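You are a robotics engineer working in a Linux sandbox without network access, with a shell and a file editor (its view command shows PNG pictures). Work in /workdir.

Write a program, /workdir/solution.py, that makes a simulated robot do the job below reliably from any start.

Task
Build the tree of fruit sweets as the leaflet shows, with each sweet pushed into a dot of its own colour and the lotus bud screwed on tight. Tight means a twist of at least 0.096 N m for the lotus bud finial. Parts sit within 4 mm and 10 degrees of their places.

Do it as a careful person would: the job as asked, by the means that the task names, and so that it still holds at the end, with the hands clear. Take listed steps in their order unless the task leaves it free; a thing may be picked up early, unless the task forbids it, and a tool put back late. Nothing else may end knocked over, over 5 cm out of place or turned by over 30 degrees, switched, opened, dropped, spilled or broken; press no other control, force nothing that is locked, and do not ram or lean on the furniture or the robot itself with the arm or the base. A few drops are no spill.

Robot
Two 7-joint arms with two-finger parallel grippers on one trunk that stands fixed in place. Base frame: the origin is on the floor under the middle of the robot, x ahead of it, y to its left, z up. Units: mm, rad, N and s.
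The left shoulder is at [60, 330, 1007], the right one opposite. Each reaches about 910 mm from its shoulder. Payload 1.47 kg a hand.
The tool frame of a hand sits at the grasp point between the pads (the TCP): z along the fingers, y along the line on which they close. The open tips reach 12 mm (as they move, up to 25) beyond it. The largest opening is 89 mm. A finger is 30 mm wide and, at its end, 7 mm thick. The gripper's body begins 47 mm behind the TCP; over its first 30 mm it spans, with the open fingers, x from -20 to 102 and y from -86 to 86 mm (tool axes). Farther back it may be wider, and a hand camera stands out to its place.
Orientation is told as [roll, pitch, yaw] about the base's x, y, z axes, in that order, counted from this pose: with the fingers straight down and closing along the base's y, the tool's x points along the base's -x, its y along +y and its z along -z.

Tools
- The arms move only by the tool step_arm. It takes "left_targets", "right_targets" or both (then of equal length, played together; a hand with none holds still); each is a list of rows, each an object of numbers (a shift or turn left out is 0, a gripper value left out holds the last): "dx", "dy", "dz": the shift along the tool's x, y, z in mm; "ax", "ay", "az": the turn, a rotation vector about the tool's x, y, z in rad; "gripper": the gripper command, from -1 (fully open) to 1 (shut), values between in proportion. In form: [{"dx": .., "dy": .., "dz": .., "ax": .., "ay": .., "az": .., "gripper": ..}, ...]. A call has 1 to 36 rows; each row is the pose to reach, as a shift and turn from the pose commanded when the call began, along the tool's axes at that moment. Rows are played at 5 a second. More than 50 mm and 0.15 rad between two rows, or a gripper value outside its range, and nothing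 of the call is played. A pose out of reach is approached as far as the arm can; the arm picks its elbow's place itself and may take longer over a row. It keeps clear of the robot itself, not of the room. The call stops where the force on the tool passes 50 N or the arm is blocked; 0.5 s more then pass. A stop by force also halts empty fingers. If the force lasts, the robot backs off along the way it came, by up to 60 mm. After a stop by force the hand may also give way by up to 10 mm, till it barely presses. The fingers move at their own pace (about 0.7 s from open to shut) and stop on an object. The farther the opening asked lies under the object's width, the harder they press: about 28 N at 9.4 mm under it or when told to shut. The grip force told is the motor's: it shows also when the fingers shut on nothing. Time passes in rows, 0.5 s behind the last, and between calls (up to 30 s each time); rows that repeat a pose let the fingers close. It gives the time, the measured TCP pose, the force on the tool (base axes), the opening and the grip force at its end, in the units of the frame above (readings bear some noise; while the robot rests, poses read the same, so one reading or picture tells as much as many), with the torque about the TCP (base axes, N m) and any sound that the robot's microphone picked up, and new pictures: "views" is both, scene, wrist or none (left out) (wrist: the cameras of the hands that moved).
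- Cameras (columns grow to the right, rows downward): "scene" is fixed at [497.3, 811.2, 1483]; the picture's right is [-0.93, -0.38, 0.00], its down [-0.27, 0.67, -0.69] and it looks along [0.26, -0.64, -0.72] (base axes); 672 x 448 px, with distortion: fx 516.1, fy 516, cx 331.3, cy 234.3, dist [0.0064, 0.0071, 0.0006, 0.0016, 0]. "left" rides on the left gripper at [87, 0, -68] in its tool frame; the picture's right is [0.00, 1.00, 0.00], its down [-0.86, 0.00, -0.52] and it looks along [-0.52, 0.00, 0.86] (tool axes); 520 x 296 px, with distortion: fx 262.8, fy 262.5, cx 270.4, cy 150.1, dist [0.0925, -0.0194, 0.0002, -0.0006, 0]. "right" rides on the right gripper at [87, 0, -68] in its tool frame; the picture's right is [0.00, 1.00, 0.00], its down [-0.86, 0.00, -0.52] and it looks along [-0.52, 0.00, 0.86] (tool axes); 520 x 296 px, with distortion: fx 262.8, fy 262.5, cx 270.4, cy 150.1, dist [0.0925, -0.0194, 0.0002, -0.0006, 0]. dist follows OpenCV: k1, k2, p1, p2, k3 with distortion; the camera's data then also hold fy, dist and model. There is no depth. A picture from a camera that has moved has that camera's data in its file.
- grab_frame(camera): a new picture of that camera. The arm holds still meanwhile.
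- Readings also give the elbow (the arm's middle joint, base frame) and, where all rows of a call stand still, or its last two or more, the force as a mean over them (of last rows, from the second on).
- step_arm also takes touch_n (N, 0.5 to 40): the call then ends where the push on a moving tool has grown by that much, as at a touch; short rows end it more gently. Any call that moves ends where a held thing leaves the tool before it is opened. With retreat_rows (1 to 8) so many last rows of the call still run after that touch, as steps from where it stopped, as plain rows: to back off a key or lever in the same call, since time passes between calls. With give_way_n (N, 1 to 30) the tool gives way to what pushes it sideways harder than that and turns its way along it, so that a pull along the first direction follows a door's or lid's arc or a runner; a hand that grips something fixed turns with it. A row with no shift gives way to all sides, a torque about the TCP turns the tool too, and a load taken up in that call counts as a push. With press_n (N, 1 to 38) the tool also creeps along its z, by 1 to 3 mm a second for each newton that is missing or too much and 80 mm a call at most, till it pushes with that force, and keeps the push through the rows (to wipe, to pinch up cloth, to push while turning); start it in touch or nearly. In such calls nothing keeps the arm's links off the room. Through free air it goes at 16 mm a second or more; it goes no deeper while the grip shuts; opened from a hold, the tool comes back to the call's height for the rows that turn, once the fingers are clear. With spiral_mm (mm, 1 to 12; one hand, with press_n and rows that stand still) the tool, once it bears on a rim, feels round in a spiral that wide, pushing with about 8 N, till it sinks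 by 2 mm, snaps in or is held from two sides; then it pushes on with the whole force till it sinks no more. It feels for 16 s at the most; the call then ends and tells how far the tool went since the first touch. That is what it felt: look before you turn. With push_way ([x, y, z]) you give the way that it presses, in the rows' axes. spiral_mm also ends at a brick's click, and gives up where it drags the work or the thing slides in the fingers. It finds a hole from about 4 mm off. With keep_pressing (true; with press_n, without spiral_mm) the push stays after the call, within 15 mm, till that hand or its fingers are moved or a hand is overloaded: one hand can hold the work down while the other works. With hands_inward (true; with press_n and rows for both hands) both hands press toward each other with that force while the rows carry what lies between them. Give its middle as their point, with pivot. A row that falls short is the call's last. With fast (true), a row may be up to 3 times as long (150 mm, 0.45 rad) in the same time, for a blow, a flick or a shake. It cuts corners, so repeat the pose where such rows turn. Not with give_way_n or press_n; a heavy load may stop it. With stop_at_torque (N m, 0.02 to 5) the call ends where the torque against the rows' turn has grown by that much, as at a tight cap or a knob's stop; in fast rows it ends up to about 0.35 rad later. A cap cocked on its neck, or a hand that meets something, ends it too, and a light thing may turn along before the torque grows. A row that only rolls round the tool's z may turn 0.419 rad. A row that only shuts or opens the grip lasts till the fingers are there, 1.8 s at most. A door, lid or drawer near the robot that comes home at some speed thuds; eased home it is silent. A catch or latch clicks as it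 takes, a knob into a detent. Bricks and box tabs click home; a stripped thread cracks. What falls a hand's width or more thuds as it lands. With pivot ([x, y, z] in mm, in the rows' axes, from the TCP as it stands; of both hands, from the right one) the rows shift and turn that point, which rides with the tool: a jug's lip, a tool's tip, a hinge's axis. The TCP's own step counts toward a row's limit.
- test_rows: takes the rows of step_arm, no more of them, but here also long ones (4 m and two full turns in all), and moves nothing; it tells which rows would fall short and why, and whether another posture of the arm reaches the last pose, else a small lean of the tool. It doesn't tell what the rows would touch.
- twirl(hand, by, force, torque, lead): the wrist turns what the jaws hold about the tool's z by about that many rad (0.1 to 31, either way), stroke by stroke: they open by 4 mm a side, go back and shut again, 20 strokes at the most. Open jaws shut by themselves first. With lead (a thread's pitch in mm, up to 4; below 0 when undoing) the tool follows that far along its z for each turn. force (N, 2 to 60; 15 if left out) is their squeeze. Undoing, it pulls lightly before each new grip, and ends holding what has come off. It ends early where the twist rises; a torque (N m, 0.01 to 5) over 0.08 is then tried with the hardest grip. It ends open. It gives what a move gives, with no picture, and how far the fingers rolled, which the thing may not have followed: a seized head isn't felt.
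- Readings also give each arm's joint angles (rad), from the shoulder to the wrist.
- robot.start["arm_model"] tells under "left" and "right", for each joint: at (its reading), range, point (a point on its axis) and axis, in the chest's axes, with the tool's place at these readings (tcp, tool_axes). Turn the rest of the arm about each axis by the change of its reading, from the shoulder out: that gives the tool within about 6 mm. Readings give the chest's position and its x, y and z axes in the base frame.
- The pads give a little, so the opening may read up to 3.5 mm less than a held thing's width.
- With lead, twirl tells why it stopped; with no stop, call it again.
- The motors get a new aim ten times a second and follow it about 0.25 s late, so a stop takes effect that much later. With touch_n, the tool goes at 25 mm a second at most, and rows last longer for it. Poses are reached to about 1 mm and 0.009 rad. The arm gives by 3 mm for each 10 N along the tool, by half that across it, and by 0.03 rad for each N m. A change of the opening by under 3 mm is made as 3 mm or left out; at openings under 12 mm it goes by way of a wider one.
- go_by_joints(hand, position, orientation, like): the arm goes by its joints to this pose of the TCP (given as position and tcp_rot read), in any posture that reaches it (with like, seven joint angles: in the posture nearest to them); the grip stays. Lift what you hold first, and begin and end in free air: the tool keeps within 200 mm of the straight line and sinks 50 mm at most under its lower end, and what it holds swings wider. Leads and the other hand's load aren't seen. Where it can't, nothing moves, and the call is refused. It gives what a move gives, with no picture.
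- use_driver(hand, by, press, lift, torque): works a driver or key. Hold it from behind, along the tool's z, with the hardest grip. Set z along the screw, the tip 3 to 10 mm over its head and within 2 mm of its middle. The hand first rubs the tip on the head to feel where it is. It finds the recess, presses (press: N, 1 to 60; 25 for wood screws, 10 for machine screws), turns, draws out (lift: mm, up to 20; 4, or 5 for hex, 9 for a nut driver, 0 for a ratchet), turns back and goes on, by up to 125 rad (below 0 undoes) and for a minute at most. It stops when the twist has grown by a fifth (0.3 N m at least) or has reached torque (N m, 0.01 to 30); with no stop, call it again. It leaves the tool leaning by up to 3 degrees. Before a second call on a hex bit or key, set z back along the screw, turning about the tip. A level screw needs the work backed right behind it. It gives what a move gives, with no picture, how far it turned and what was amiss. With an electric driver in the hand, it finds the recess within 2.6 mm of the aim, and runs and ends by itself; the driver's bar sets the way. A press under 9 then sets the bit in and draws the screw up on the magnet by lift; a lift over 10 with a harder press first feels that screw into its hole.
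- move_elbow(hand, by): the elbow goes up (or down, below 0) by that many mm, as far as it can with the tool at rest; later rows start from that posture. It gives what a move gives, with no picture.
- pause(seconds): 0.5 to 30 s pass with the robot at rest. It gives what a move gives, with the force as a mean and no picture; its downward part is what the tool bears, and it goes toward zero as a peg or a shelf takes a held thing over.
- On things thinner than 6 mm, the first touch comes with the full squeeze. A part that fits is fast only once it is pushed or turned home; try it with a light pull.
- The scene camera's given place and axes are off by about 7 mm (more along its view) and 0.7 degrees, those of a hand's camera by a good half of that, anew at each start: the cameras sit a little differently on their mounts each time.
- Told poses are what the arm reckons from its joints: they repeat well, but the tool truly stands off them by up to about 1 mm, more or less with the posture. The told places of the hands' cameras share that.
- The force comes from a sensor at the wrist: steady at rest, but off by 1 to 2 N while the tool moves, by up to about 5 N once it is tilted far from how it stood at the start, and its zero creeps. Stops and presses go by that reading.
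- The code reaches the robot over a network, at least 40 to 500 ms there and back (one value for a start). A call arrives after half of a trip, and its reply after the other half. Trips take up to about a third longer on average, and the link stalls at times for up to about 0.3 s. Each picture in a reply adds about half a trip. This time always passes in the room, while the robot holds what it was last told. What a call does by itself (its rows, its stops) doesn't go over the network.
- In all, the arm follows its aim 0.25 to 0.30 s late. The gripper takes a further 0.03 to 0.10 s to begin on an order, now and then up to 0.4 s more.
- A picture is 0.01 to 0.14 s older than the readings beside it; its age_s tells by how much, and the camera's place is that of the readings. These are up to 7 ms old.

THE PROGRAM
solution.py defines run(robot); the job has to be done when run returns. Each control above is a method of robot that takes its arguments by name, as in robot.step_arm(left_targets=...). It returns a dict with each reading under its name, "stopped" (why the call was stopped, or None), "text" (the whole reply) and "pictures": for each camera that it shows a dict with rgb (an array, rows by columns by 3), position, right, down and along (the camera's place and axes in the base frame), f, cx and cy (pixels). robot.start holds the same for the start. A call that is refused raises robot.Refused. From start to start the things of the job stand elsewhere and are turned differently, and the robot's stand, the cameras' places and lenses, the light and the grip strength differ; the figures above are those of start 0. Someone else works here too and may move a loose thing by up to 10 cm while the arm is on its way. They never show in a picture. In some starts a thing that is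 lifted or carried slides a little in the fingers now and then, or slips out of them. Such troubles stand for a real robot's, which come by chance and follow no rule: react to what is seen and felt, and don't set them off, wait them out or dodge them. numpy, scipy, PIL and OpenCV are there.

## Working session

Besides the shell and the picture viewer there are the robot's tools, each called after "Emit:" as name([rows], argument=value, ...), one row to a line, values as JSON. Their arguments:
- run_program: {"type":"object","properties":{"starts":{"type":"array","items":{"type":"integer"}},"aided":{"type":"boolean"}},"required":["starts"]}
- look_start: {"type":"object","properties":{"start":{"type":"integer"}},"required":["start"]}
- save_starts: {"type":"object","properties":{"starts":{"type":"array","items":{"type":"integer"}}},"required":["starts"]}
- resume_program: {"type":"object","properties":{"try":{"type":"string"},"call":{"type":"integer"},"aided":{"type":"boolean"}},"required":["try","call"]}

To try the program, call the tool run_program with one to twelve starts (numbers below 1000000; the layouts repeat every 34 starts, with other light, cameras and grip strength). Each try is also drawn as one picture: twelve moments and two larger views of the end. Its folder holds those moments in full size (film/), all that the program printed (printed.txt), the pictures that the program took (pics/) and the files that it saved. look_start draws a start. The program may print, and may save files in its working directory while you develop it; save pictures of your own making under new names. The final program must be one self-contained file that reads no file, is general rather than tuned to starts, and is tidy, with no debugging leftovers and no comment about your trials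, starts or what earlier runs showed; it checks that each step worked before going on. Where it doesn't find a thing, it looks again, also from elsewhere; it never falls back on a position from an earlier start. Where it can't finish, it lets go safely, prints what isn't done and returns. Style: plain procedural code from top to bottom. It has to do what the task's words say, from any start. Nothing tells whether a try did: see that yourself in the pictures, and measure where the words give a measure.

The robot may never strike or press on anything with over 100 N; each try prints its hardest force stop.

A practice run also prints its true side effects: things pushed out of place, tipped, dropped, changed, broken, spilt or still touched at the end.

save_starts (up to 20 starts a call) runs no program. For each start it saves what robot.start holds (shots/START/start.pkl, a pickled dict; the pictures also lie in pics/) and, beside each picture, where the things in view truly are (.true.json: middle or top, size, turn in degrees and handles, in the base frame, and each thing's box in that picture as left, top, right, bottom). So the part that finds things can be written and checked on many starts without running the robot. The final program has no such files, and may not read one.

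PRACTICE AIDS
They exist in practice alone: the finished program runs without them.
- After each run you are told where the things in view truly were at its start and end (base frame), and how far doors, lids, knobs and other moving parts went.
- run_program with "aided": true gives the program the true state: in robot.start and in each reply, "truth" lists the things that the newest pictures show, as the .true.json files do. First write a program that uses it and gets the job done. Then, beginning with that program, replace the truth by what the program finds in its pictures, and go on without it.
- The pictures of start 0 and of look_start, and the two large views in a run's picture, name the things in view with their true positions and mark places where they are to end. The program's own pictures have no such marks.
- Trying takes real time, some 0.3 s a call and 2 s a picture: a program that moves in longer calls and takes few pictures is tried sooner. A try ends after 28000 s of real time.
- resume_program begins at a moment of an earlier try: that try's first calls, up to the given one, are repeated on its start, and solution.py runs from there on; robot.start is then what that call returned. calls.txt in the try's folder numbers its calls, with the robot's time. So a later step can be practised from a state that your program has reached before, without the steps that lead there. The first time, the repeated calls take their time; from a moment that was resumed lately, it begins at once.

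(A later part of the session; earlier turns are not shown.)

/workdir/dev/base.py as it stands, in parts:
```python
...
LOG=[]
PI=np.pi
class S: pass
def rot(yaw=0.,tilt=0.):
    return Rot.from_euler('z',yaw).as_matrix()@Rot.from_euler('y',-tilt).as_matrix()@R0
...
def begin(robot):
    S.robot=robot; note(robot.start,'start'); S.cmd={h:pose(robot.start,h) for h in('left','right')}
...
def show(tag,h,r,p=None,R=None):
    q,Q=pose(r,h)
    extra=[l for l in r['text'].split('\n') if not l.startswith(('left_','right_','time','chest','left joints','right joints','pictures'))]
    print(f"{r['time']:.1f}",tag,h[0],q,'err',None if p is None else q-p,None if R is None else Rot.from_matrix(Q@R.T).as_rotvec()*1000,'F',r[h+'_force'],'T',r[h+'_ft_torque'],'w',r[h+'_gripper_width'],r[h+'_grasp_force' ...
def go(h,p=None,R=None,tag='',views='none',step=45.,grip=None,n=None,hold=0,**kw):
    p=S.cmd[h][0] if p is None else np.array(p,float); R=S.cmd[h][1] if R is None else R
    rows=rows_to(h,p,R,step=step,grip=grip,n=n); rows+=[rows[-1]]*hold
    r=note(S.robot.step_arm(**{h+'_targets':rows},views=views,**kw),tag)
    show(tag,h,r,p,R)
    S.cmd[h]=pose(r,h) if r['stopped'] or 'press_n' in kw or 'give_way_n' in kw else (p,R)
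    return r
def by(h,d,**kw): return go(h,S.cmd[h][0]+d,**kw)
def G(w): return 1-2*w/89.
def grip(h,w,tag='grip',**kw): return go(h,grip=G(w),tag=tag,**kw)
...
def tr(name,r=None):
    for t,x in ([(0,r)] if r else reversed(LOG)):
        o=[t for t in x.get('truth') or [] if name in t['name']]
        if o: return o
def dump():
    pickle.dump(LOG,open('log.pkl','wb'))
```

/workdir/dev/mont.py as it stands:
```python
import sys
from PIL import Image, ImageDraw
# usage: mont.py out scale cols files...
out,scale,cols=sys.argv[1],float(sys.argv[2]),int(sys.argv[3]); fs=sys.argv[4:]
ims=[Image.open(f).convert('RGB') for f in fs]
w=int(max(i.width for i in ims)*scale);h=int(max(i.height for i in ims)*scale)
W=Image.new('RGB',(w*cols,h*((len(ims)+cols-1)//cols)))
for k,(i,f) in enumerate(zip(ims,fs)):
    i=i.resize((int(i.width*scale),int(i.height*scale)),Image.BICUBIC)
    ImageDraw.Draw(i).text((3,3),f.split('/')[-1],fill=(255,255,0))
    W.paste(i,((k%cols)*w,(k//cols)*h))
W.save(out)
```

Emit:
run_program(starts=[0], aided=true)

```text
start 0: the program ran to its end; ended at 84 s after 45 calls; force stops 0; side effects: none; picture: runs/005_start0/film.png
truly, at the start (base frame, mm): gold pedestal middle [762.0, 177.0, 752.0], turned -78.0 degrees; large leaf tier middle [779.0, 398.0, 756.0], turned -90.0 degrees; mango sweet middle [623.0, -17.0, 751.0], turned -88.0 degrees; chilli sweet middle [668.0, -60.0, 754.0], turned -88.0 degrees; mango sweet middle [581.0, -107.0, 751.0], turned -88.0 degrees; chilli sweet middle [625.0, -105.0, 754.0], turned -88.0 degrees; mango sweet middle [579.0, -19.0, 751.0], turned -88.0 degrees; chilli sweet middle [671.0, -148.0, 754.0], turned -88.0 degrees; medium leaf tier middle [808.0, -13.0, 757.0],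 turned -101.0 degrees; orange sweet middle [622.0, 27.0, 746.0], turned -88.0 degrees; mangosteen sweet middle [667.0, -16.0, 747.0], turned -88.0 degrees; orange sweet middle [627.0, -149.0, 746.0], turned -88.0 degrees; mangosteen sweet middle [580.0, -63.0, 747.0], turned -88.0 degrees; orange sweet middle [666.0, 28.0, 746.0], turned -88.0 degrees; mangosteen sweet middle [583.0, -151.0, 747.0], turned -88.0 degrees; small leaf tier middle [589.0, 361.0, 756.0], turned -95.0 degrees
truly, at the end (base frame, mm): gold pedestal middle [606.0, 175.0, 752.0], turned -79.0 degrees; large leaf tier middle [607.0, 176.0, 808.0], turned -79.0 degrees; mango sweet middle [623.0, -17.0, 751.0], turned -88.0 degrees; chilli sweet middle [668.0, -60.0, 754.0], turned -88.0 degrees; mango sweet middle [581.0, -107.0, 751.0], turned -88.0 degrees; chilli sweet middle [625.0, -105.0, 754.0], turned -88.0 degrees; mango sweet middle [579.0, -19.0, 751.0], turned -88.0 degrees; chilli sweet middle [671.0, -148.0, 754.0], turned -88.0 degrees; medium leaf tier middle [808.0, -13.0, 757.0], turned -101.0 degrees; orange sweet middle [622.0, 27.0, 746.0], turned -88.0 degrees; mangosteen sweet middle [667.0, -16.0, 747.0], turned -88.0 degrees; orange sweet middle [627.0, -149.0, 746.0], turned -88.0 degrees; mangosteen sweet middle [580.0, -63.0, 747.0], turned -88.0 degrees; orange sweet middle [666.0, 28.0, 746.0], turned -88.0 degrees; mangosteen sweet middle [583.0, -151.0, 747.0], turned -88.0 degrees; small leaf tier middle [589.0, 361.0, 756.0], turned -95.0 degrees
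02, 0.0] w 40.0 28.6 None []
70.3 push l [604.9 175.5 823. ] err [ 0.2 -0.2  0.2] [ 2.31 -1.59  1.4 ] F [0.1, -0.1, -2.5] T [0.02, 0.01, 0.01] w 40.0 27.9 None []
71.6 push l [605.1 175.3 822.7] err [ 0.4 -0.4  1.9] [ 5.   -0.05  1.  ] F [0.0, -0.8, 1.2] T [0.18, 0.1, 0.02] w 40.0 27.8 None []
72.9 push l [605.1 175.3 822.7] err [ 0.4 -0.4  3.9] [ 5.   -0.05  1.  ] F [-2.4, -0.3, 5.8] T [0.27, 0.08, 0.01] w 40.0 28.2 None []
73.8  l [605.1 175.4 822.6] err [ 0.4 -0.3  3.8] [ 4.04 -0.24  0.8 ] F [-2.0, -0.2, 5.5] T [0.17, 0.11, -0.03] w 40.0 28.0 None []
[{'name': 'large leaf tier', 'centre': [607.0, 176.0, 808.0], 'size': [200.0, 200.0, 73.0], 'yaw': -79.0, 'tilt': 0, 'foot_top_z': [772.0, 845.0]}] [{'name': 'gold pedestal', 'centre': [606.0, 175.0, 752.0], 'size': [134.0, 134.0, 65.0], 'yaw': -79.0, 'tilt': 0, 'foot_top_z': [720.0, 785.0]}]
75.9 lift l [605.2 175.4 843.6] err [ 0.5 -0.3 -0.2] [ 0.19 -0.98  1.  ] F [0.0, 0.2, -3.3] T [-0.03, -0.01, -0.01] w 40.0 28.0 None []
77.8 pause l [605.2 175.5 843.4] err None None F [-0.1, 0.3, -3.3] T [-0.04, -0.02, -0.01] w 40.0 28.1 None []
[{'name': 'large leaf tier', 'centre': [607.0, 175.0, 829.0], 'size': [200.0, 200.0, 73.0], 'yaw': -79.0, 'tilt': 0, 'foot_top_z': [793.0, 866.0]}] [{'name': 'gold pedestal', 'centre': [606.0, 175.0, 752.0], 'size': [134.0, 134.0, 65.0], 'yaw': -79.0, 'tilt': 0, 'foot_top_z': [720.0, 785.0]}]
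79.8 down l [605.2 175.7 822.4] err [0.5 0.  8.6] [ 0.19 -0.98  1.  ] F [-0.1, -0.1, -2.2] T [0.03, -0.01, 0.0] w 40.0 27.5 stopped in row 1 (left hand): the force on the tool changed by as much as was asked; the commanded pose now lies on the row's line, as far along as the tool got ["stopped in row 1 (left hand): the force on the tool changed by as much as was asked; the commanded pose now lies on the row's line, as far along as the tool got"]
81.7 pause l [605.2 175.7 822.4] err None None F [-0.3, 0.0, -2.8] T [0.0, -0.01, 0.0] w 40.0 28.5 None []
83.0 grip l [605.2 175.6 822.4] err [ 0.  -0.1  0. ] [ 1.73  1.36 -0.6 ] F [0.0, 0.2, 0.0] T [-0.03, 0.0, -0.01] w 70.4 0.1 None []
84.1 up l [604.7 175.1 892.6] err [-0.5 -0.6  0.2] [0. 0. 0.] F [0.1, 0.4, 0.1] T [-0.07, 0.01, -0.02] w 70.4 0.0 None []
[{'name': 'large leaf tier', 'centre': [607.0, 176.0, 808.0], 'size': [200.0, 200.0, 73.0], 'yaw': -79.0, 'tilt': 0, 'foot_top_z': [772.0, 845.0]}] [{'name': 'gold pedestal', 'centre': [606.0, 175.0, 752.0], 'size': [134.0, 134.0, 65.0], 'yaw': -79.0, 'tilt': 0, 'foot_top_z': [720.0, 785.0]}]
```

```bash
cd /workdir; d=$(ls -d runs/* | tail -1); echo $d; cat $d/printed.txt; ls $d/pics/*.png | xargs -n1 basename | tr '\n' ' '
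```

```text
runs/005_start0
3.1  l [600.3 251.1 950.4] err [0.3 1.1 0.4] [-0.06  2.    5.  ] F [-0.3, 0.1, 0.6] T [-0.01, -0.05, 0.0] w 88.7 0.0 None []
6.2 flip l [640.1 250.7 900.1] err [0.1 0.7 0.1] [-0.    3.    0.41] F [0.0, 0.5, -0.1] T [-0.07, 0.0, 0.0] w 88.7 0.0 None []
7.6 cal l [640.2 360.8 829.7] err [ 0.2 -0.2 -0.3] [-2.   3.   1.6] F [0.2, -0.1, 0.4] T [0.01, 0.02, -0.01] w 88.7 0.1 None []
10.8 cal l [600.1 360.8 830.2] err [ 0.1 -0.2  0.2] [ 4.  -0.  -1.8] F [0.2, 0.2, 0.4] T [-0.01, 0.04, 0.0] w 88.7 0.1 None []
16.0 cal l [600.  361.  830.3] err [0.  0.  0.3] [-2.36 -1.56  0.8 ] F [0.2, 0.0, 0.2] T [0.01, 0.03, -0.01] w 88.7 0.1 None []
19.0 cal l [599.5 360.8 830.3] err [-0.5 -0.2  0.3] [ 2.75 -3.01 -5.42] F [-0.2, 0.4, -0.2] T [-0.06, -0.02, -0.02] w 88.7 0.1 None []
20.6 cal l [759.5 398.4 849.1] err [-0.5  0.4 -0.9] [ 0.01  7.   -1.59] F [-0.4, 0.5, -0.3] T [-0.05, -0.08, -0.01] w 88.7 0.1 None []
22.1 cal l [700.3 398.2 850.4] err [0.3 0.2 0.4] [ 1.99 -3.   -3.59] F [0.0, -0.3, 0.0] T [0.06, 0.0, 0.01] w 88.7 0.0 None []
24.1 cal l [730.6 398.1 860.6] err [0.6 0.1 0.6] [2.75 0.3  1.  ] F [-0.1, -0.2, -0.1] T [0.02, -0.02, 0.0] w 88.7 0.0 None []
27.0 cal l [730.1 398.1 860.7] err [0.1 0.1 0.7] [ 0.82  1.99 -1.82] F [-0.1, 0.3, 0.1] T [-0.04, -0.01, -0.02] w 88.7 0.1 None []
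29.2 ped l [761.8 177.  849.5] err [-0.2  0.  -0.5] [ 2.9   0.61 -1.96] F [0.0, 0.3, -0.2] T [-0.03, -0.01, -0.01] w 88.7 0.0 None []
30.8 ped l [761.9 177.4 819.9] err [-0.1  0.4 -0.1] [-1.04  4.89 -0.41] F [-0.1, -0.1, 0.0] T [0.02, -0.02, 0.0] w 40.3 0.1 None []
32.8 touch l [762.1 176.7 797.9] err [ 0.1 -0.3  7.9] [-1.46  6.85 -0.41] F [-0.4, -0.1, 1.2] T [0.02, -0.01, 0.0] w 40.3 0.1 stopped in row 1 (left hand): the force on the tool changed by as much as was asked; the commanded pose now lies on the row's line, as far along as the tool got ["stopped in row 1 (left hand): the force on the tool changed by as much as was asked; the commanded pose now lies on the row's line, as far along as the tool got"]
34.5 pause l [761.7 177.7 798. ] err None None F [0.0, 0.1, 0.2] T [0.0, -0.01, -0.01] w 40.3 0.1 None []
35.4 still l [761.7 177.7 798. ] err [-0.4  1.   0.1] [ 0.42 -1.96 -1.  ] F [-0.1, 0.1, 0.1] T [0.0, -0.01, -0.01] w 40.3 0.1 None []
36.3 up l [761.4 177.6 802.2] err [-0.7  0.9  0.3] [ 0.42 -1.96 -1.  ] F [-0.2, -0.1, -0.2] T [0.03, -0.02, 0.0] w 40.3 0.1 None []
37.7 grip l [761.5 177.6 802.1] err [-0.6  0.9  0.2] [ 0.42 -1.96 -1.  ] F [-0.2, -0.1, 0.0] T [0.16, 0.01, 0.0] w 20.0 27.6 None []
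39.8 lift l [761.2 177.7 816. ] err [-0.9  1.  -0.9] [ 4.91 -4.07  0.58] F [0.0, 0.3, -12.8] T [-0.03, -0.06, -0.01] w 20.0 28.0 None []
41.5 pause l [761.2 177.7 816.1] err None None F [0.0, 0.4, -12.9] T [-0.05, -0.05, -0.01] w 20.0 27.4 None []
43.9 carry l [612.7 175.9 816.1] err [ 0.6 -0.8 -0.8] [ 3.39 -6.44 -1.71] F [-0.4, 0.1, -12.8] T [-0.06, -0.11, -0.01] w 20.0 27.1 None []
45.2 down l [612.9 176.7 814. ] err [ 0.8  0.  22.1] [ 5.33 -6.02  0.58] F [-0.2, 0.0, -13.0] T [0.02, -0.06, 0.0] w 20.0 27.7 stopped in row 1 (left hand): the force on the tool changed by as much as was asked; the commanded pose now lies on the row's line, as far along as the tool got ["stopped in row 1 (left hand): the force on the tool changed by as much as was asked; the commanded pose now lies on the row's line, as far along as the tool got"]
46.8 pause l [613.1 176.7 814.2] err None None F [0.0, 0.2, -12.8] T [-0.02, -0.06, 0.0] w 20.0 28.5 None []
48.9 grip l [611.5 177.3 812.9] err [-1.4  0.6 -1.1] [ 0. -0. -2.] F [-0.1, 0.4, 0.1] T [-0.05, -0.01, -0.01] w 49.7 0.0 None []
50.0 up l [612.  177.4 873.1] err [-0.9  0.7 -0.9] [ 0. -0. -2.] F [-0.4, 0.1, -0.2] T [-0.02, -0.06, 0.0] w 49.7 0.0 None []
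[{'name': 'gold pedestal', 'centre': [606.0, 175.0, 752.0], 'size': [134.0, 134.0, 65.0], 'yaw': -79.0, 'tilt': 0, 'foot_top_z': [720.0, 785.0]}]
52.5  l [778.2 398.8 858.4] err [-0.8  0.8 -1.6] [-1.96  1.   -3.99] F [0.0, 0.1, -0.2] T [-0.02, -0.01, 0.0] w 69.7 0.1 None []
53.8 post l [777.5 398.1 770.6] err [-1.5  0.1 -1.4] [-1.96  1.   -3.99] F [-0.3, 0.5, 0.2] T [-0.07, -0.03, -0.03] w 69.7 0.1 None []
55.2 grip l [777.5 397.8 770.6] err [-1.5 -0.2 -1.4] [-1.96  1.   -3.99] F [-0.1, 0.3, -0.1] T [-0.1, -0.01, -0.04] w 40.0 28.1 None []
57.0 lift l [777.7 398.6 855.5] err [-1.3  0.6 -1.5] [-1.96  1.   -3.99] F [-0.1, 0.0, -3.3] T [-0.01, -0.02, 0.01] w 40.0 27.7 None []
58.8 pause l [777.8 398.7 855.3] err None None F [0.1, 0.0, -3.2] T [0.0, 0.01, 0.0] w 40.0 27.6 None []
[{'name': 'large leaf tier', 'centre': [779.0, 398.0, 841.0], 'size': [200.0, 200.0, 73.0], 'yaw': -90.0, 'tilt': 0, 'foot_top_z': [805.0, 878.0]}]
61.0 over l [604.3 175.  856.6] err [-1.7  0.  -0.4] [-6.55 -2.28 -4.79] F [-0.3, 0.1, -2.8] T [-0.04, -0.03, 0.0] w 40.0 27.7 None []
[{'name': 'large leaf tier', 'centre': [606.0, 175.0, 842.0], 'size': [200.0, 200.0, 73.0], 'yaw': -79.0, 'tilt': 0, 'foot_top_z': [805.0, 880.0]}]
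63.2 down l [604.7 175.7 830.8] err [-1.3  0.7 13.8] [-6.54 -2.29 -1.79] F [0.0, 0.0, -2.9] T [-0.01, 0.01, 0.0] w 40.0 27.1 stopped in row 1 (left hand): the force on the tool changed by as much as was asked; the commanded pose now lies on the row's line, as far along as the tool got ["stopped in row 1 (left hand): the force on the tool changed by as much as was asked; the commanded pose now lies on the row's line, as far along as the tool got"]
65.0 pause l [604.9 175.7 830.9] err None None F [0.1, 0.0, -3.0] T [0.0, 0.01, 0.0] w 40.0 28.2 None []
[{'name': 'large leaf tier', 'centre': [606.0, 176.0, 817.0], 'size': [200.0, 200.0, 73.0], 'yaw': -79.0, 'tilt': 0, 'foot_top_z': [779.0, 854.0]}]
66.3 push l [604.8 175.6 828.6] err [ 0.1 -0.1 -0.2] [1.92 0.37 0.4 ] F [0.0, -0.1, -2.8] T [0.0, 0.0, 0.0] w 40.0 28.0 None []
67.7 push l [605.1 175.7 826.6] err [ 0.4  0.  -0.2] [ 0.38 -1.96 -0.  ] F [-0.1, 0.0, -3.0] T [-0.01, -0.02, 0.0] w 40.0 28.0 None []
68.9 push l [604.8 175.6 824.7] err [ 0.1 -0.1 -0.1] [ 0.38 -1.96 -0.  ] F [0.0, 0.1, -3.0] T [-0.02, -0.02, 0.0] w 40.0 28.6 None []
70.3 push l [604.9 175.5 823. ] err [ 0.2 -0.2  0.2] [ 2.31 -1.59  1.4 ] F [0.1, -0.1, -2.5] T [0.02, 0.01, 0.01] w 40.0 27.9 None []
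71.6 push l [605.1 175.3 822.7] err [ 0.4 -0.4  1.9] [ 5.   -0.05  1.  ] F [0.0, -0.8, 1.2] T [0.18, 0.1, 0.02] w 40.0 27.8 None []
72.9 push l [605.1 175.3 822.7] err [ 0.4 -0.4  3.9] [ 5.   -0.05  1.  ] F [-2.4, -0.3, 5.8] T [0.27, 0.08, 0.01] w 40.0 28.2 None []
73.8  l [605.1 175.4 822.6] err [ 0.4 -0.3  3.8] [ 4.04 -0.24  0.8 ] F [-2.0, -0.2, 5.5] T [0.17, 0.11, -0.03] w 40.0 28.0 None []
[{'name': 'large leaf tier', 'centre': [607.0, 176.0, 808.0], 'size': [200.0, 200.0, 73.0], 'yaw': -79.0, 'tilt': 0, 'foot_top_z': [772.0, 845.0]}] [{'name': 'gold pedestal', 'centre': [606.0, 175.0, 752.0], 'size': [134.0, 134.0, 65.0], 'yaw': -79.0, 'tilt': 0, 'foot_top_z': [720.0, 785.0]}]
75.9 lift l [605.2 175.4 843.6] err [ 0.5 -0.3 -0.2] [ 0.19 -0.98  1.  ] F [0.0, 0.2, -3.3] T [-0.03, -0.01, -0.01] w 40.0 28.0 None []
77.8 pause l [605.2 175.5 843.4] err None None F [-0.1, 0.3, -3.3] T [-0.04, -0.02, -0.01] w 40.0 28.1 None []
[{'name': 'large leaf tier', 'centre': [607.0, 175.0, 829.0], 'size': [200.0, 200.0, 73.0], 'yaw': -79.0, 'tilt': 0, 'foot_top_z': [793.0, 866.0]}] [{'name': 'gold pedestal', 'centre': [606.0, 175.0, 752.0], 'size': [134.0, 134.0, 65.0], 'yaw': -79.0, 'tilt': 0, 'foot_top_z': [720.0, 785.0]}]
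79.8 down l [605.2 175.7 822.4] err [0.5 0.  8.6] [ 0.19 -0.98  1.  ] F [-0.1, -0.1, -2.2] T [0.03, -0.01, 0.0] w 40.0 27.5 stopped in row 1 (left hand): the force on the tool changed by as much as was asked; the commanded pose now lies on the row's line, as far along as the tool got ["stopped in row 1 (left hand): the force on the tool changed by as much as was asked; the commanded pose now lies on the row's line, as far along as the tool got"]
81.7 pause l [605.2 175.7 822.4] err None None F [-0.3, 0.0, -2.8] T [0.0, -0.01, 0.0] w 40.0 28.5 None []
83.0 grip l [605.2 175.6 822.4] err [ 0.  -0.1  0. ] [ 1.73  1.36 -0.6 ] F [0.0, 0.2, 0.0] T [-0.03, 0.0, -0.01] w 70.4 0.1 None []
84.1 up l [604.7 175.1 892.6] err [-0.5 -0.6  0.2] [0. 0. 0.] F [0.1, 0.4, 0.1] T [-0.07, 0.01, -0.02] w 70.4 0.0 None []
[{'name': 'large leaf tier', 'centre': [607.0, 176.0, 808.0], 'size': [200.0, 200.0, 73.0], 'yaw': -79.0, 'tilt': 0, 'foot_top_z': [772.0, 845.0]}] [{'name': 'gold pedestal', 'centre': [606.0, 175.0, 752.0], 'size': [134.0, 134.0, 65.0], 'yaw': -79.0, 'tilt': 0, 'foot_top_z': [720.0, 785.0]}]
000_left.png 000_right.png 000_scene.png 002_left.png 004_left.png 005_left.png 006_left.png 008_left.png 009_left.png 010_left.png 012_left.png 013_left.png 014_left.png 016_left.png 021_left.png 022_left.png 023_left.png 023_scene.png 025_left.png 025_scene.png 030_left.png 030_scene.png 031_left.png 032_left.png 033_left.png 035_left.png 035_scene.png 037_left.png 037_scene.png 038_left.png 038_scene.png 047_left.png 047_scene.png 048_left.png 048_scene.png 050_left.png 050_scene.png 053_left.png 053_scene.png 
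```

```bash
cd /workdir; P=runs/005_start0/pics; python3 dev/mont.py v/a.png 1.25 3 $P/0{02,04,05,06,08,09,10,12,13,14,16,22,23,31,33,35,38,53}_left.png; python3 dev/mont.py v/b.png 1.4 2 $P/0{23,25,37,53}_scene.png
```

```text
(no output)
```

View /workdir/v/a.png

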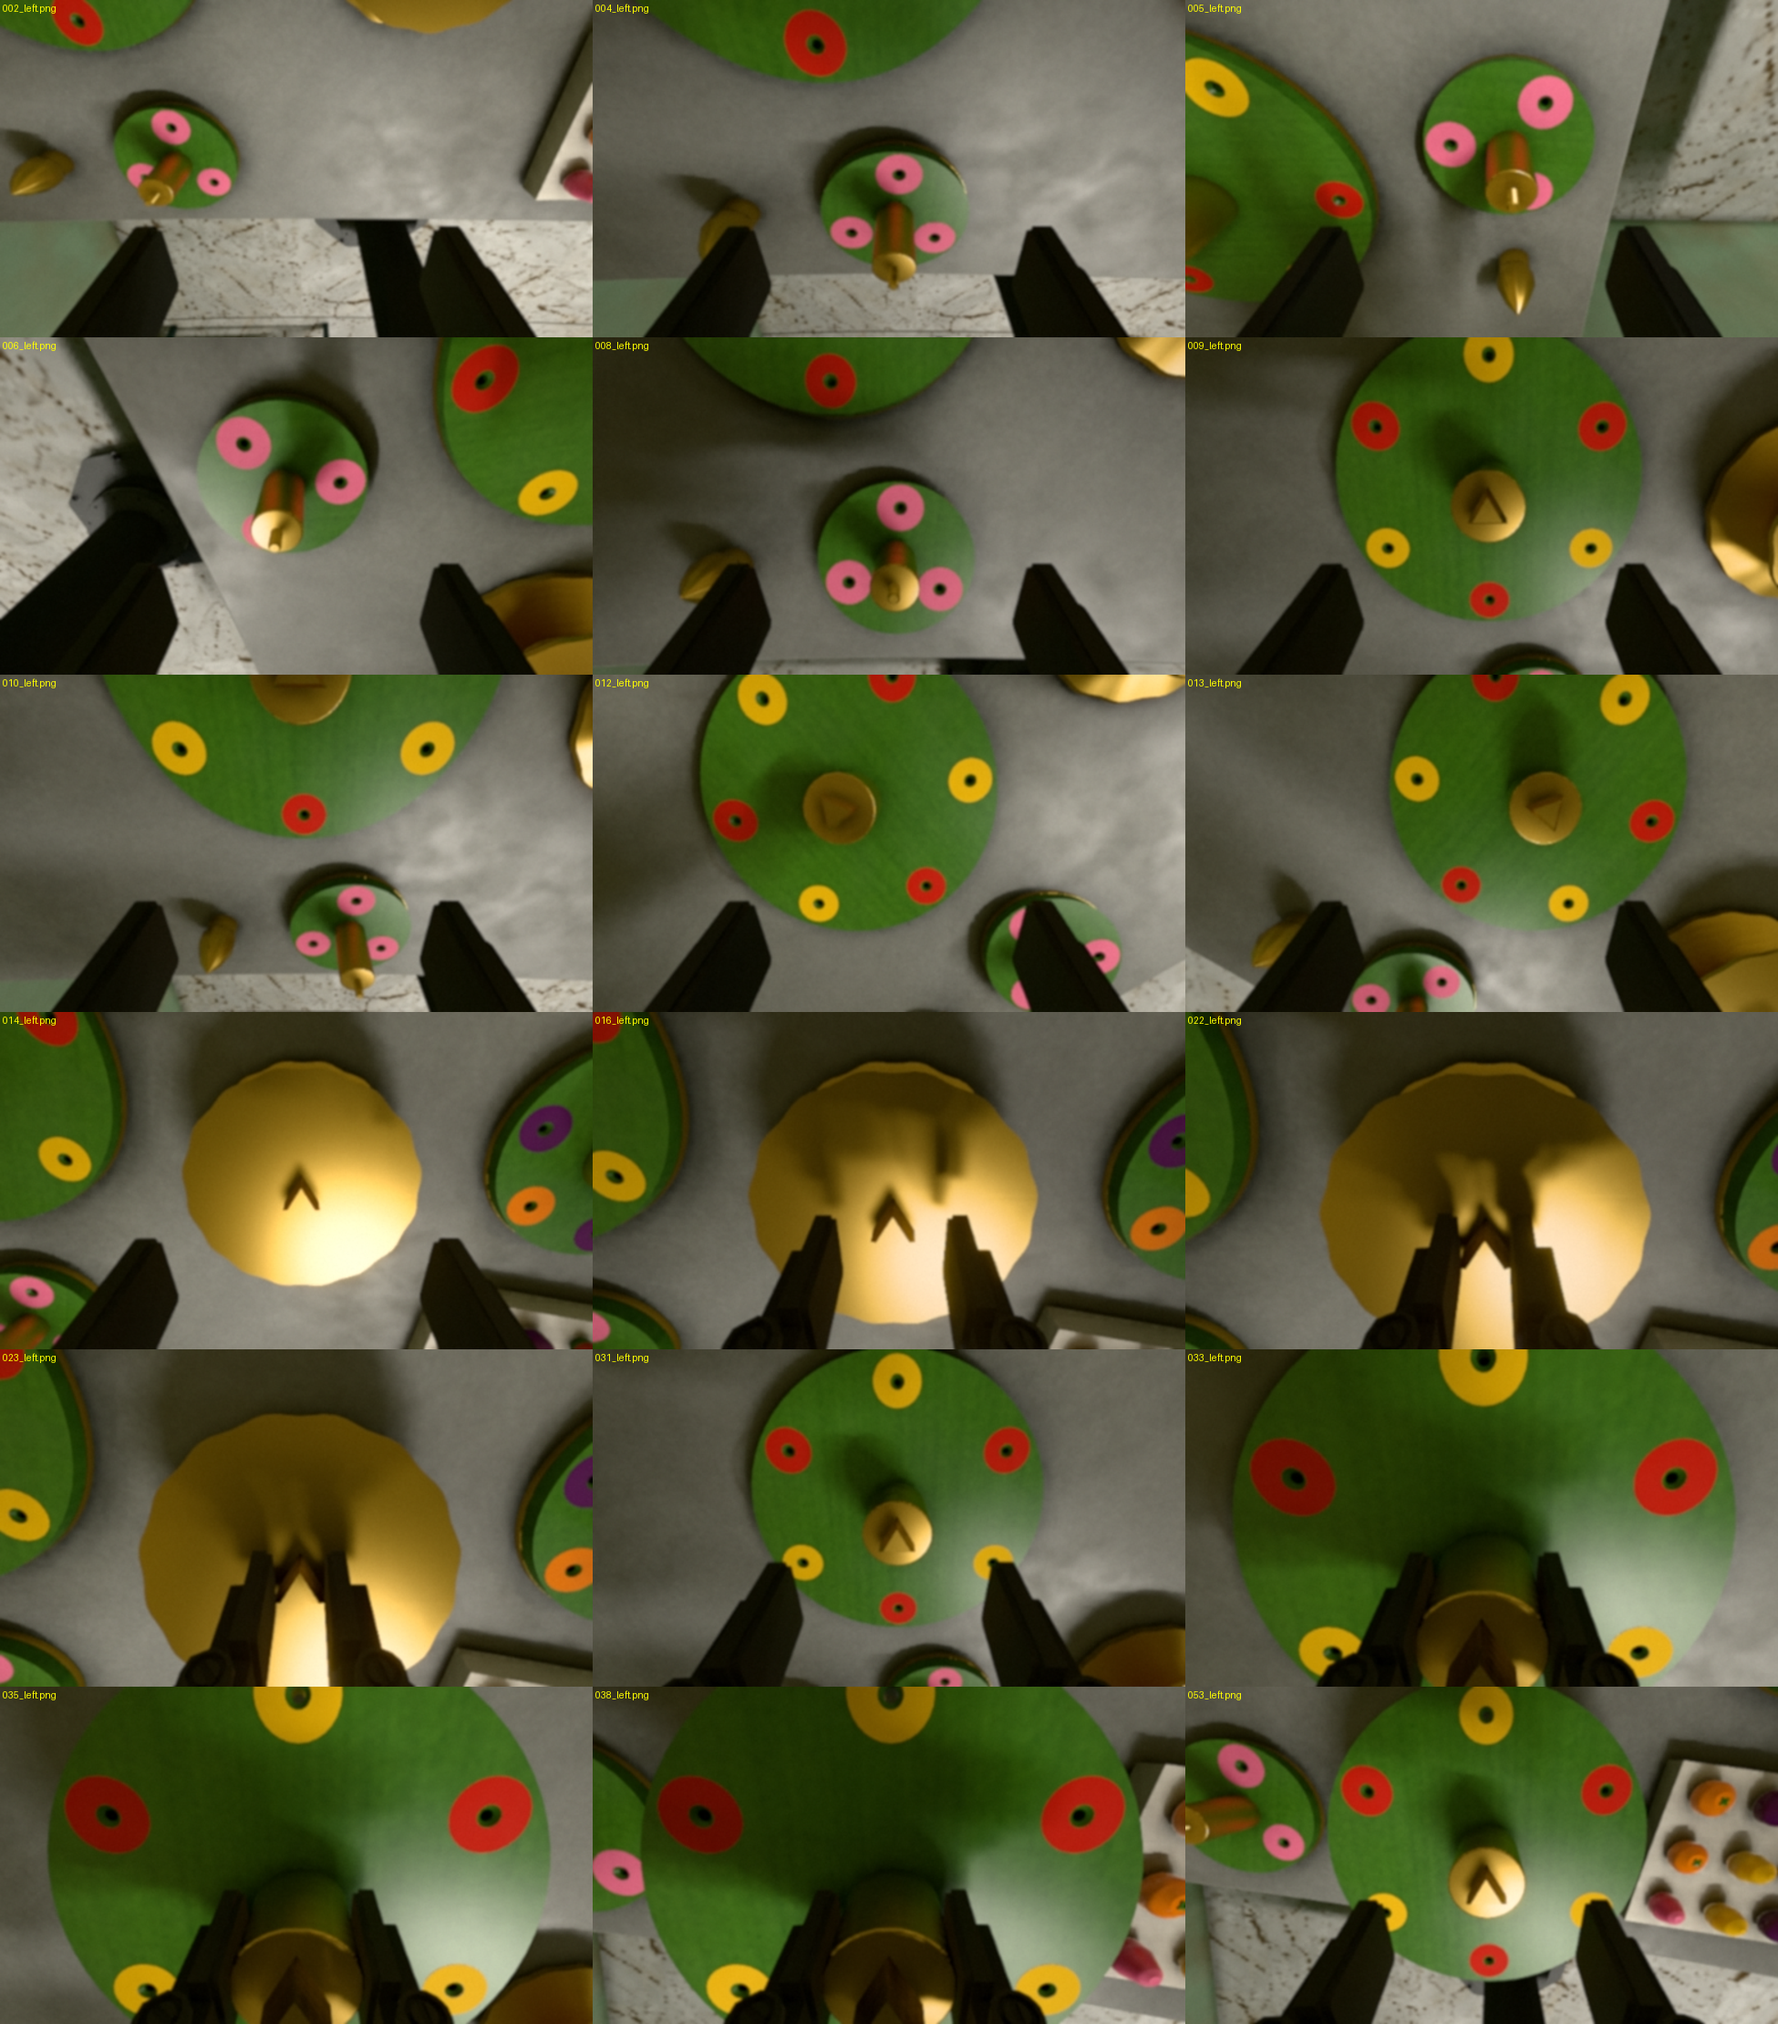

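View /workdir/v/b.png

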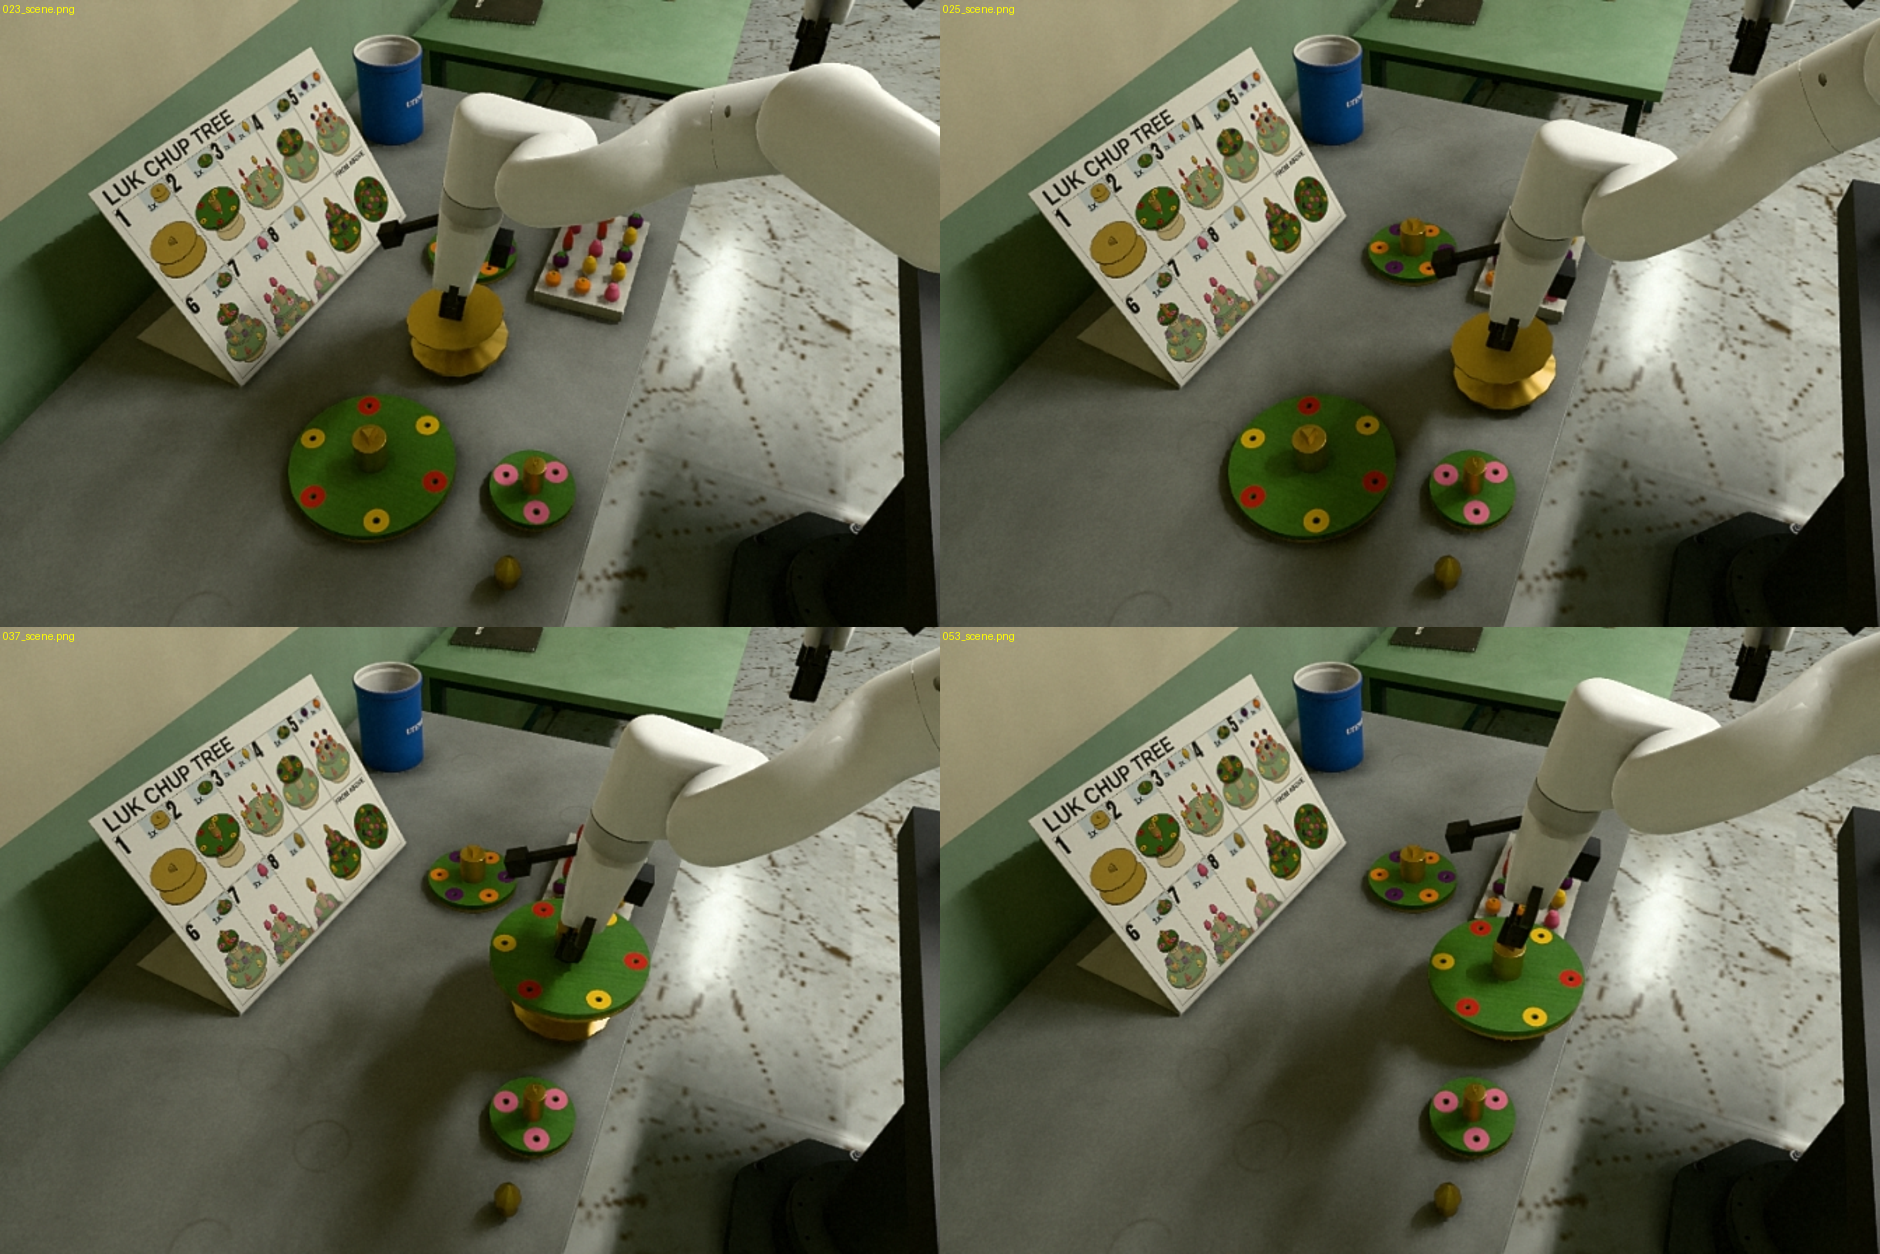

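```bash
cd /workdir; sed -i "s/r\['stopped'\],\[e\[:300\] for e in extra if not e.startswith('truth')\])/[e[:200] for e in extra if not e.startswith('truth')])/" dev/base.py; cat >> dev/base.py <<'EOF'
def near(name,p):
    o=tr(name)
    t=min(o,key=lambda t:np.linalg.norm(np.array(t['centre'])-p)); return t['name'],t['centre'],t['yaw'],t['tilt'],t['foot_top_z']
def snap(c,tag='snap'):
    r=S.robot.grab_frame(camera=c); LOG.append((tag,r)); return r
EOF
cat > dev/e3.py <<'EOF'
def sweet(name,src,dst,yaw,tilt,yaw2,w,zg):
    Rr='right'
    R=rot(yaw,tilt)
    # contact point in the tool frame
    k=np.array([-8*np.sign(tilt)*(abs(tilt)>.1)*-1,0,24.5-7])
    tcp=lambda P,R: np.array(P,float)-R@k
    go(Rr,tcp((*src,zg+70),R),R,'above','wrist',grip=G(w+12))
    go(Rr,tcp((*src,zg),R),R,'at','wrist',step=20)
    grip(Rr,0,views='wrist'); print(near(name,(*src,750)))
    for i in range(4): by(Rr,(0,0,3),tag='pull',hold=1)
    by(Rr,(0,0,90),tag='lift',views='wrist'); print(near(name,(*src,850)))
    R=rot(yaw2,tilt)
    go(Rr,tcp((*dst,zg+48+50),R),R,'over','wrist')
    go(Rr,tcp((*dst,zg+48+20),R),R,'over','wrist'); snap('left'); print(near(name,(*dst,820)))
    for i in range(13):
        by(Rr,(0,0,-2),tag='push',hold=1)
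        if S.last['right_force'][2]>20: break
    snap('right');snap('left'); print(near(name,(*dst,820)))
    by(Rr,(0,0,2),tag='ease')
    grip(Rr,w+12)
    by(Rr,(0,0,70),views='wrist',step=20); print(near(name,(*dst,820)))
def run(robot):
    begin(robot)
    try:
        L='left'
        go(L,(560,380,900),rot(PI*1.5-.2,0))
        go(L,(560,300,870),rot(PI*1.5-.2,.5),grip=-1,views='wrist')
        sweet('mango',(623,-17),(580.3,98.5),0,0,.4,22,754)
        go('right',(600,-50,900),rot(-1.5,0))
        go('right',(600,-50,900),rot(-PI+.4,0))
        sweet('chilli',(668,-60),(633.7,253.5),-PI+.4,-.55,-PI+.8,16,753)
        sweet('mango',(579,-19),(687.5,191.6),-PI+.4,-.55,-PI+.7,22,754)
    finally: dump()
EOF
cat dev/base.py dev/e3.py > solution.py
```

```text
(no output)
```

Emit:
resume_program(try="005_start0", call=45, aided=true)

```text
start 0: the program ran to its end; ended at 199 s after 91 calls; force stops 0; side effects: none; picture: runs/006_start0/film.png
truly, at the start (base frame, mm): gold pedestal middle [762.0, 177.0, 752.0], turned -78.0 degrees; large leaf tier middle [779.0, 398.0, 756.0], turned -90.0 degrees; mango sweet middle [623.0, -17.0, 751.0], turned -88.0 degrees; chilli sweet middle [668.0, -60.0, 754.0], turned -88.0 degrees; mango sweet middle [581.0, -107.0, 751.0], turned -88.0 degrees; chilli sweet middle [625.0, -105.0, 754.0], turned -88.0 degrees; mango sweet middle [579.0, -19.0, 751.0], turned -88.0 degrees; chilli sweet middle [671.0, -148.0, 754.0], turned -88.0 degrees; medium leaf tier middle [808.0, -13.0, 757.0], turned -101.0 degrees; orange sweet middle [622.0, 27.0, 746.0], turned -88.0 degrees; mangosteen sweet middle [667.0, -16.0, 747.0], turned -88.0 degrees; orange sweet middle [627.0, -149.0,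 746.0], turned -88.0 degrees; mangosteen sweet middle [580.0, -63.0, 747.0], turned -88.0 degrees; orange sweet middle [666.0, 28.0, 746.0], turned -88.0 degrees; mangosteen sweet middle [583.0, -151.0, 747.0], turned -88.0 degrees; small leaf tier middle [589.0, 361.0, 756.0], turned -95.0 degrees
truly, at the end (base frame, mm): gold pedestal middle [606.0, 175.0, 752.0], turned -79.0 degrees; large leaf tier middle [607.0, 175.0, 808.0], turned -78.0 degrees; mango sweet middle [581.0, 97.0, 797.0], turned -65.0 degrees; chilli sweet middle [632.0, 253.0, 799.0], turned -56.0 degrees; mango sweet middle [687.0, 192.0, 796.0], turned -71.0 degrees; medium leaf tier middle [808.0, -13.0, 757.0], turned -101.0 degrees; mangosteen sweet middle [583.0, -151.0, 747.0], turned -88.0 degrees; small leaf tier middle [589.0, 361.0, 756.0], turned -95.0 degrees; lotus bud finial middle [581.0, 472.0, 744.0], turned -60.0 degrees; drying block middle [624.0, -61.0, 731.0], turned -88.0 degrees; leaflet middle [1068.0, 134.0, 853.0], turned -97.0 degrees
 [685.8 191.4 870.9] err [ 0.08  1.3  -0.2 ] [1.95 0.33 2.64] F [-0.5, -0.1, -0.3] T [0.06, -0.08, -0.01] w 19.3 27.8 []
178.9 over r [686.3 190.4 841.6] err [0.58 0.3  0.5 ] [ 0.64 -0.76 -0.41] F [0.0, -0.2, -0.3] T [0.05, 0.0, 0.02] w 19.3 27.7 []
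('mango sweet', [688.0, 192.0, 819.0], -71.0, 0, [796.0, 843.0])
180.3 push r [686.  190.3 839.5] err [0.28 0.2  0.4 ] [1.95 0.33 0.64] F [-0.4, 0.0, -0.3] T [0.04, -0.06, -0.01] w 19.3 28.5 []
181.4 push r [686.2 190.6 837.7] err [0.48 0.5  0.6 ] [1.95 0.33 0.64] F [-0.3, 0.3, -0.2] T [0.0, -0.05, -0.03] w 19.3 28.4 []
182.5 push r [686.3 190.6 835.7] err [0.58 0.5  0.6 ] [1.95 0.33 0.64] F [-0.3, 0.2, -0.1] T [0.01, -0.03, -0.02] w 18.7 28.0 []
183.6 push r [686.2 190.7 833.8] err [0.48 0.6  0.7 ] [1.95 0.33 0.64] F [-0.4, 0.1, -0.2] T [0.01, -0.05, -0.01] w 18.7 27.9 []
184.7 push r [686.3 190.6 831.8] err [0.58 0.5  0.7 ] [1.95 0.33 0.64] F [-0.4, 0.1, 0.0] T [-0.01, -0.04, -0.02] w 18.7 28.4 []
186.6 push r [686.  191.7 831. ] err [0.28 1.6  1.9 ] [ 0.64 -0.76  1.59] F [-0.7, -0.6, 0.1] T [-0.01, -0.02, 0.0] w 18.7 27.4 []
188.5 push r [686.1 190.9 828.4] err [0.38 0.8  1.3 ] [3.25 1.43 1.69] F [-1.6, 0.3, 0.1] T [0.03, -0.03, -0.03] w 18.7 28.1 []
189.6 push r [686.  190.1 825.7] err [ 0.28 -0.    0.6 ] [1.3  1.1  0.64] F [-0.9, -0.2, -0.4] T [0.01, 0.0, -0.02] w 18.7 27.8 []
190.7 push r [685.9 191.3 825.3] err [0.18 1.2  2.2 ] [0.01 2.63 2.64] F [-3.7, -1.5, 0.8] T [-0.03, 0.04, -0.03] w 18.7 27.9 []
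191.8 push r [686.1 191.3 822.5] err [0.38 1.2  1.4 ] [1.97 2.96 1.68] F [-3.0, -0.3, 0.3] T [0.0, 0.05, -0.01] w 18.7 27.5 []
192.8 push r [686.1 190.3 820.5] err [0.38 0.2  1.4 ] [ 2.59 -0.43  0.64] F [-1.1, -0.2, 0.0] T [0.04, 0.0, 0.01] w 18.7 28.4 []
193.9 push r [686.2 191.1 819.4] err [0.48 1.   2.3 ] [1.3  1.1  0.64] F [-3.3, -1.1, 0.8] T [-0.01, 0.09, 0.01] w 18.7 28.0 []
195.1 push r [685.9 191.2 818.6] err [0.18 1.1  3.5 ] [1.3  1.1  0.64] F [-4.4, -2.2, 2.8] T [-0.04, 0.11, 0.0] w 18.7 27.7 []
('mango sweet', [688.0, 193.0, 797.0], -70.0, 1, [773.0, 820.0])
196.4 ease r [686.  190.8 818.6] err [0.28 0.7  1.5 ] [0.67 3.18 0.16] F [-2.8, -0.7, 0.6] T [-0.02, 0.06, -0.01] w 18.7 27.6 []
197.5 grip r [686.1 190.8 818.5] err [0.38 0.7  1.4 ] [0.02 2.63 0.64] F [-0.2, 0.2, -0.3] T [0.02, -0.03, -0.01] w 34.4 0.1 []
199.0  r [686.9 190.5 888.8] err [1.18 0.4  1.7 ] [0.67 3.18 0.16] F [-0.1, 0.0, -0.1] T [0.03, -0.01, -0.01] w 34.4 0.0 []
('mango sweet', [687.0, 192.0, 796.0], -71.0, 0, [773.0, 820.0])
```

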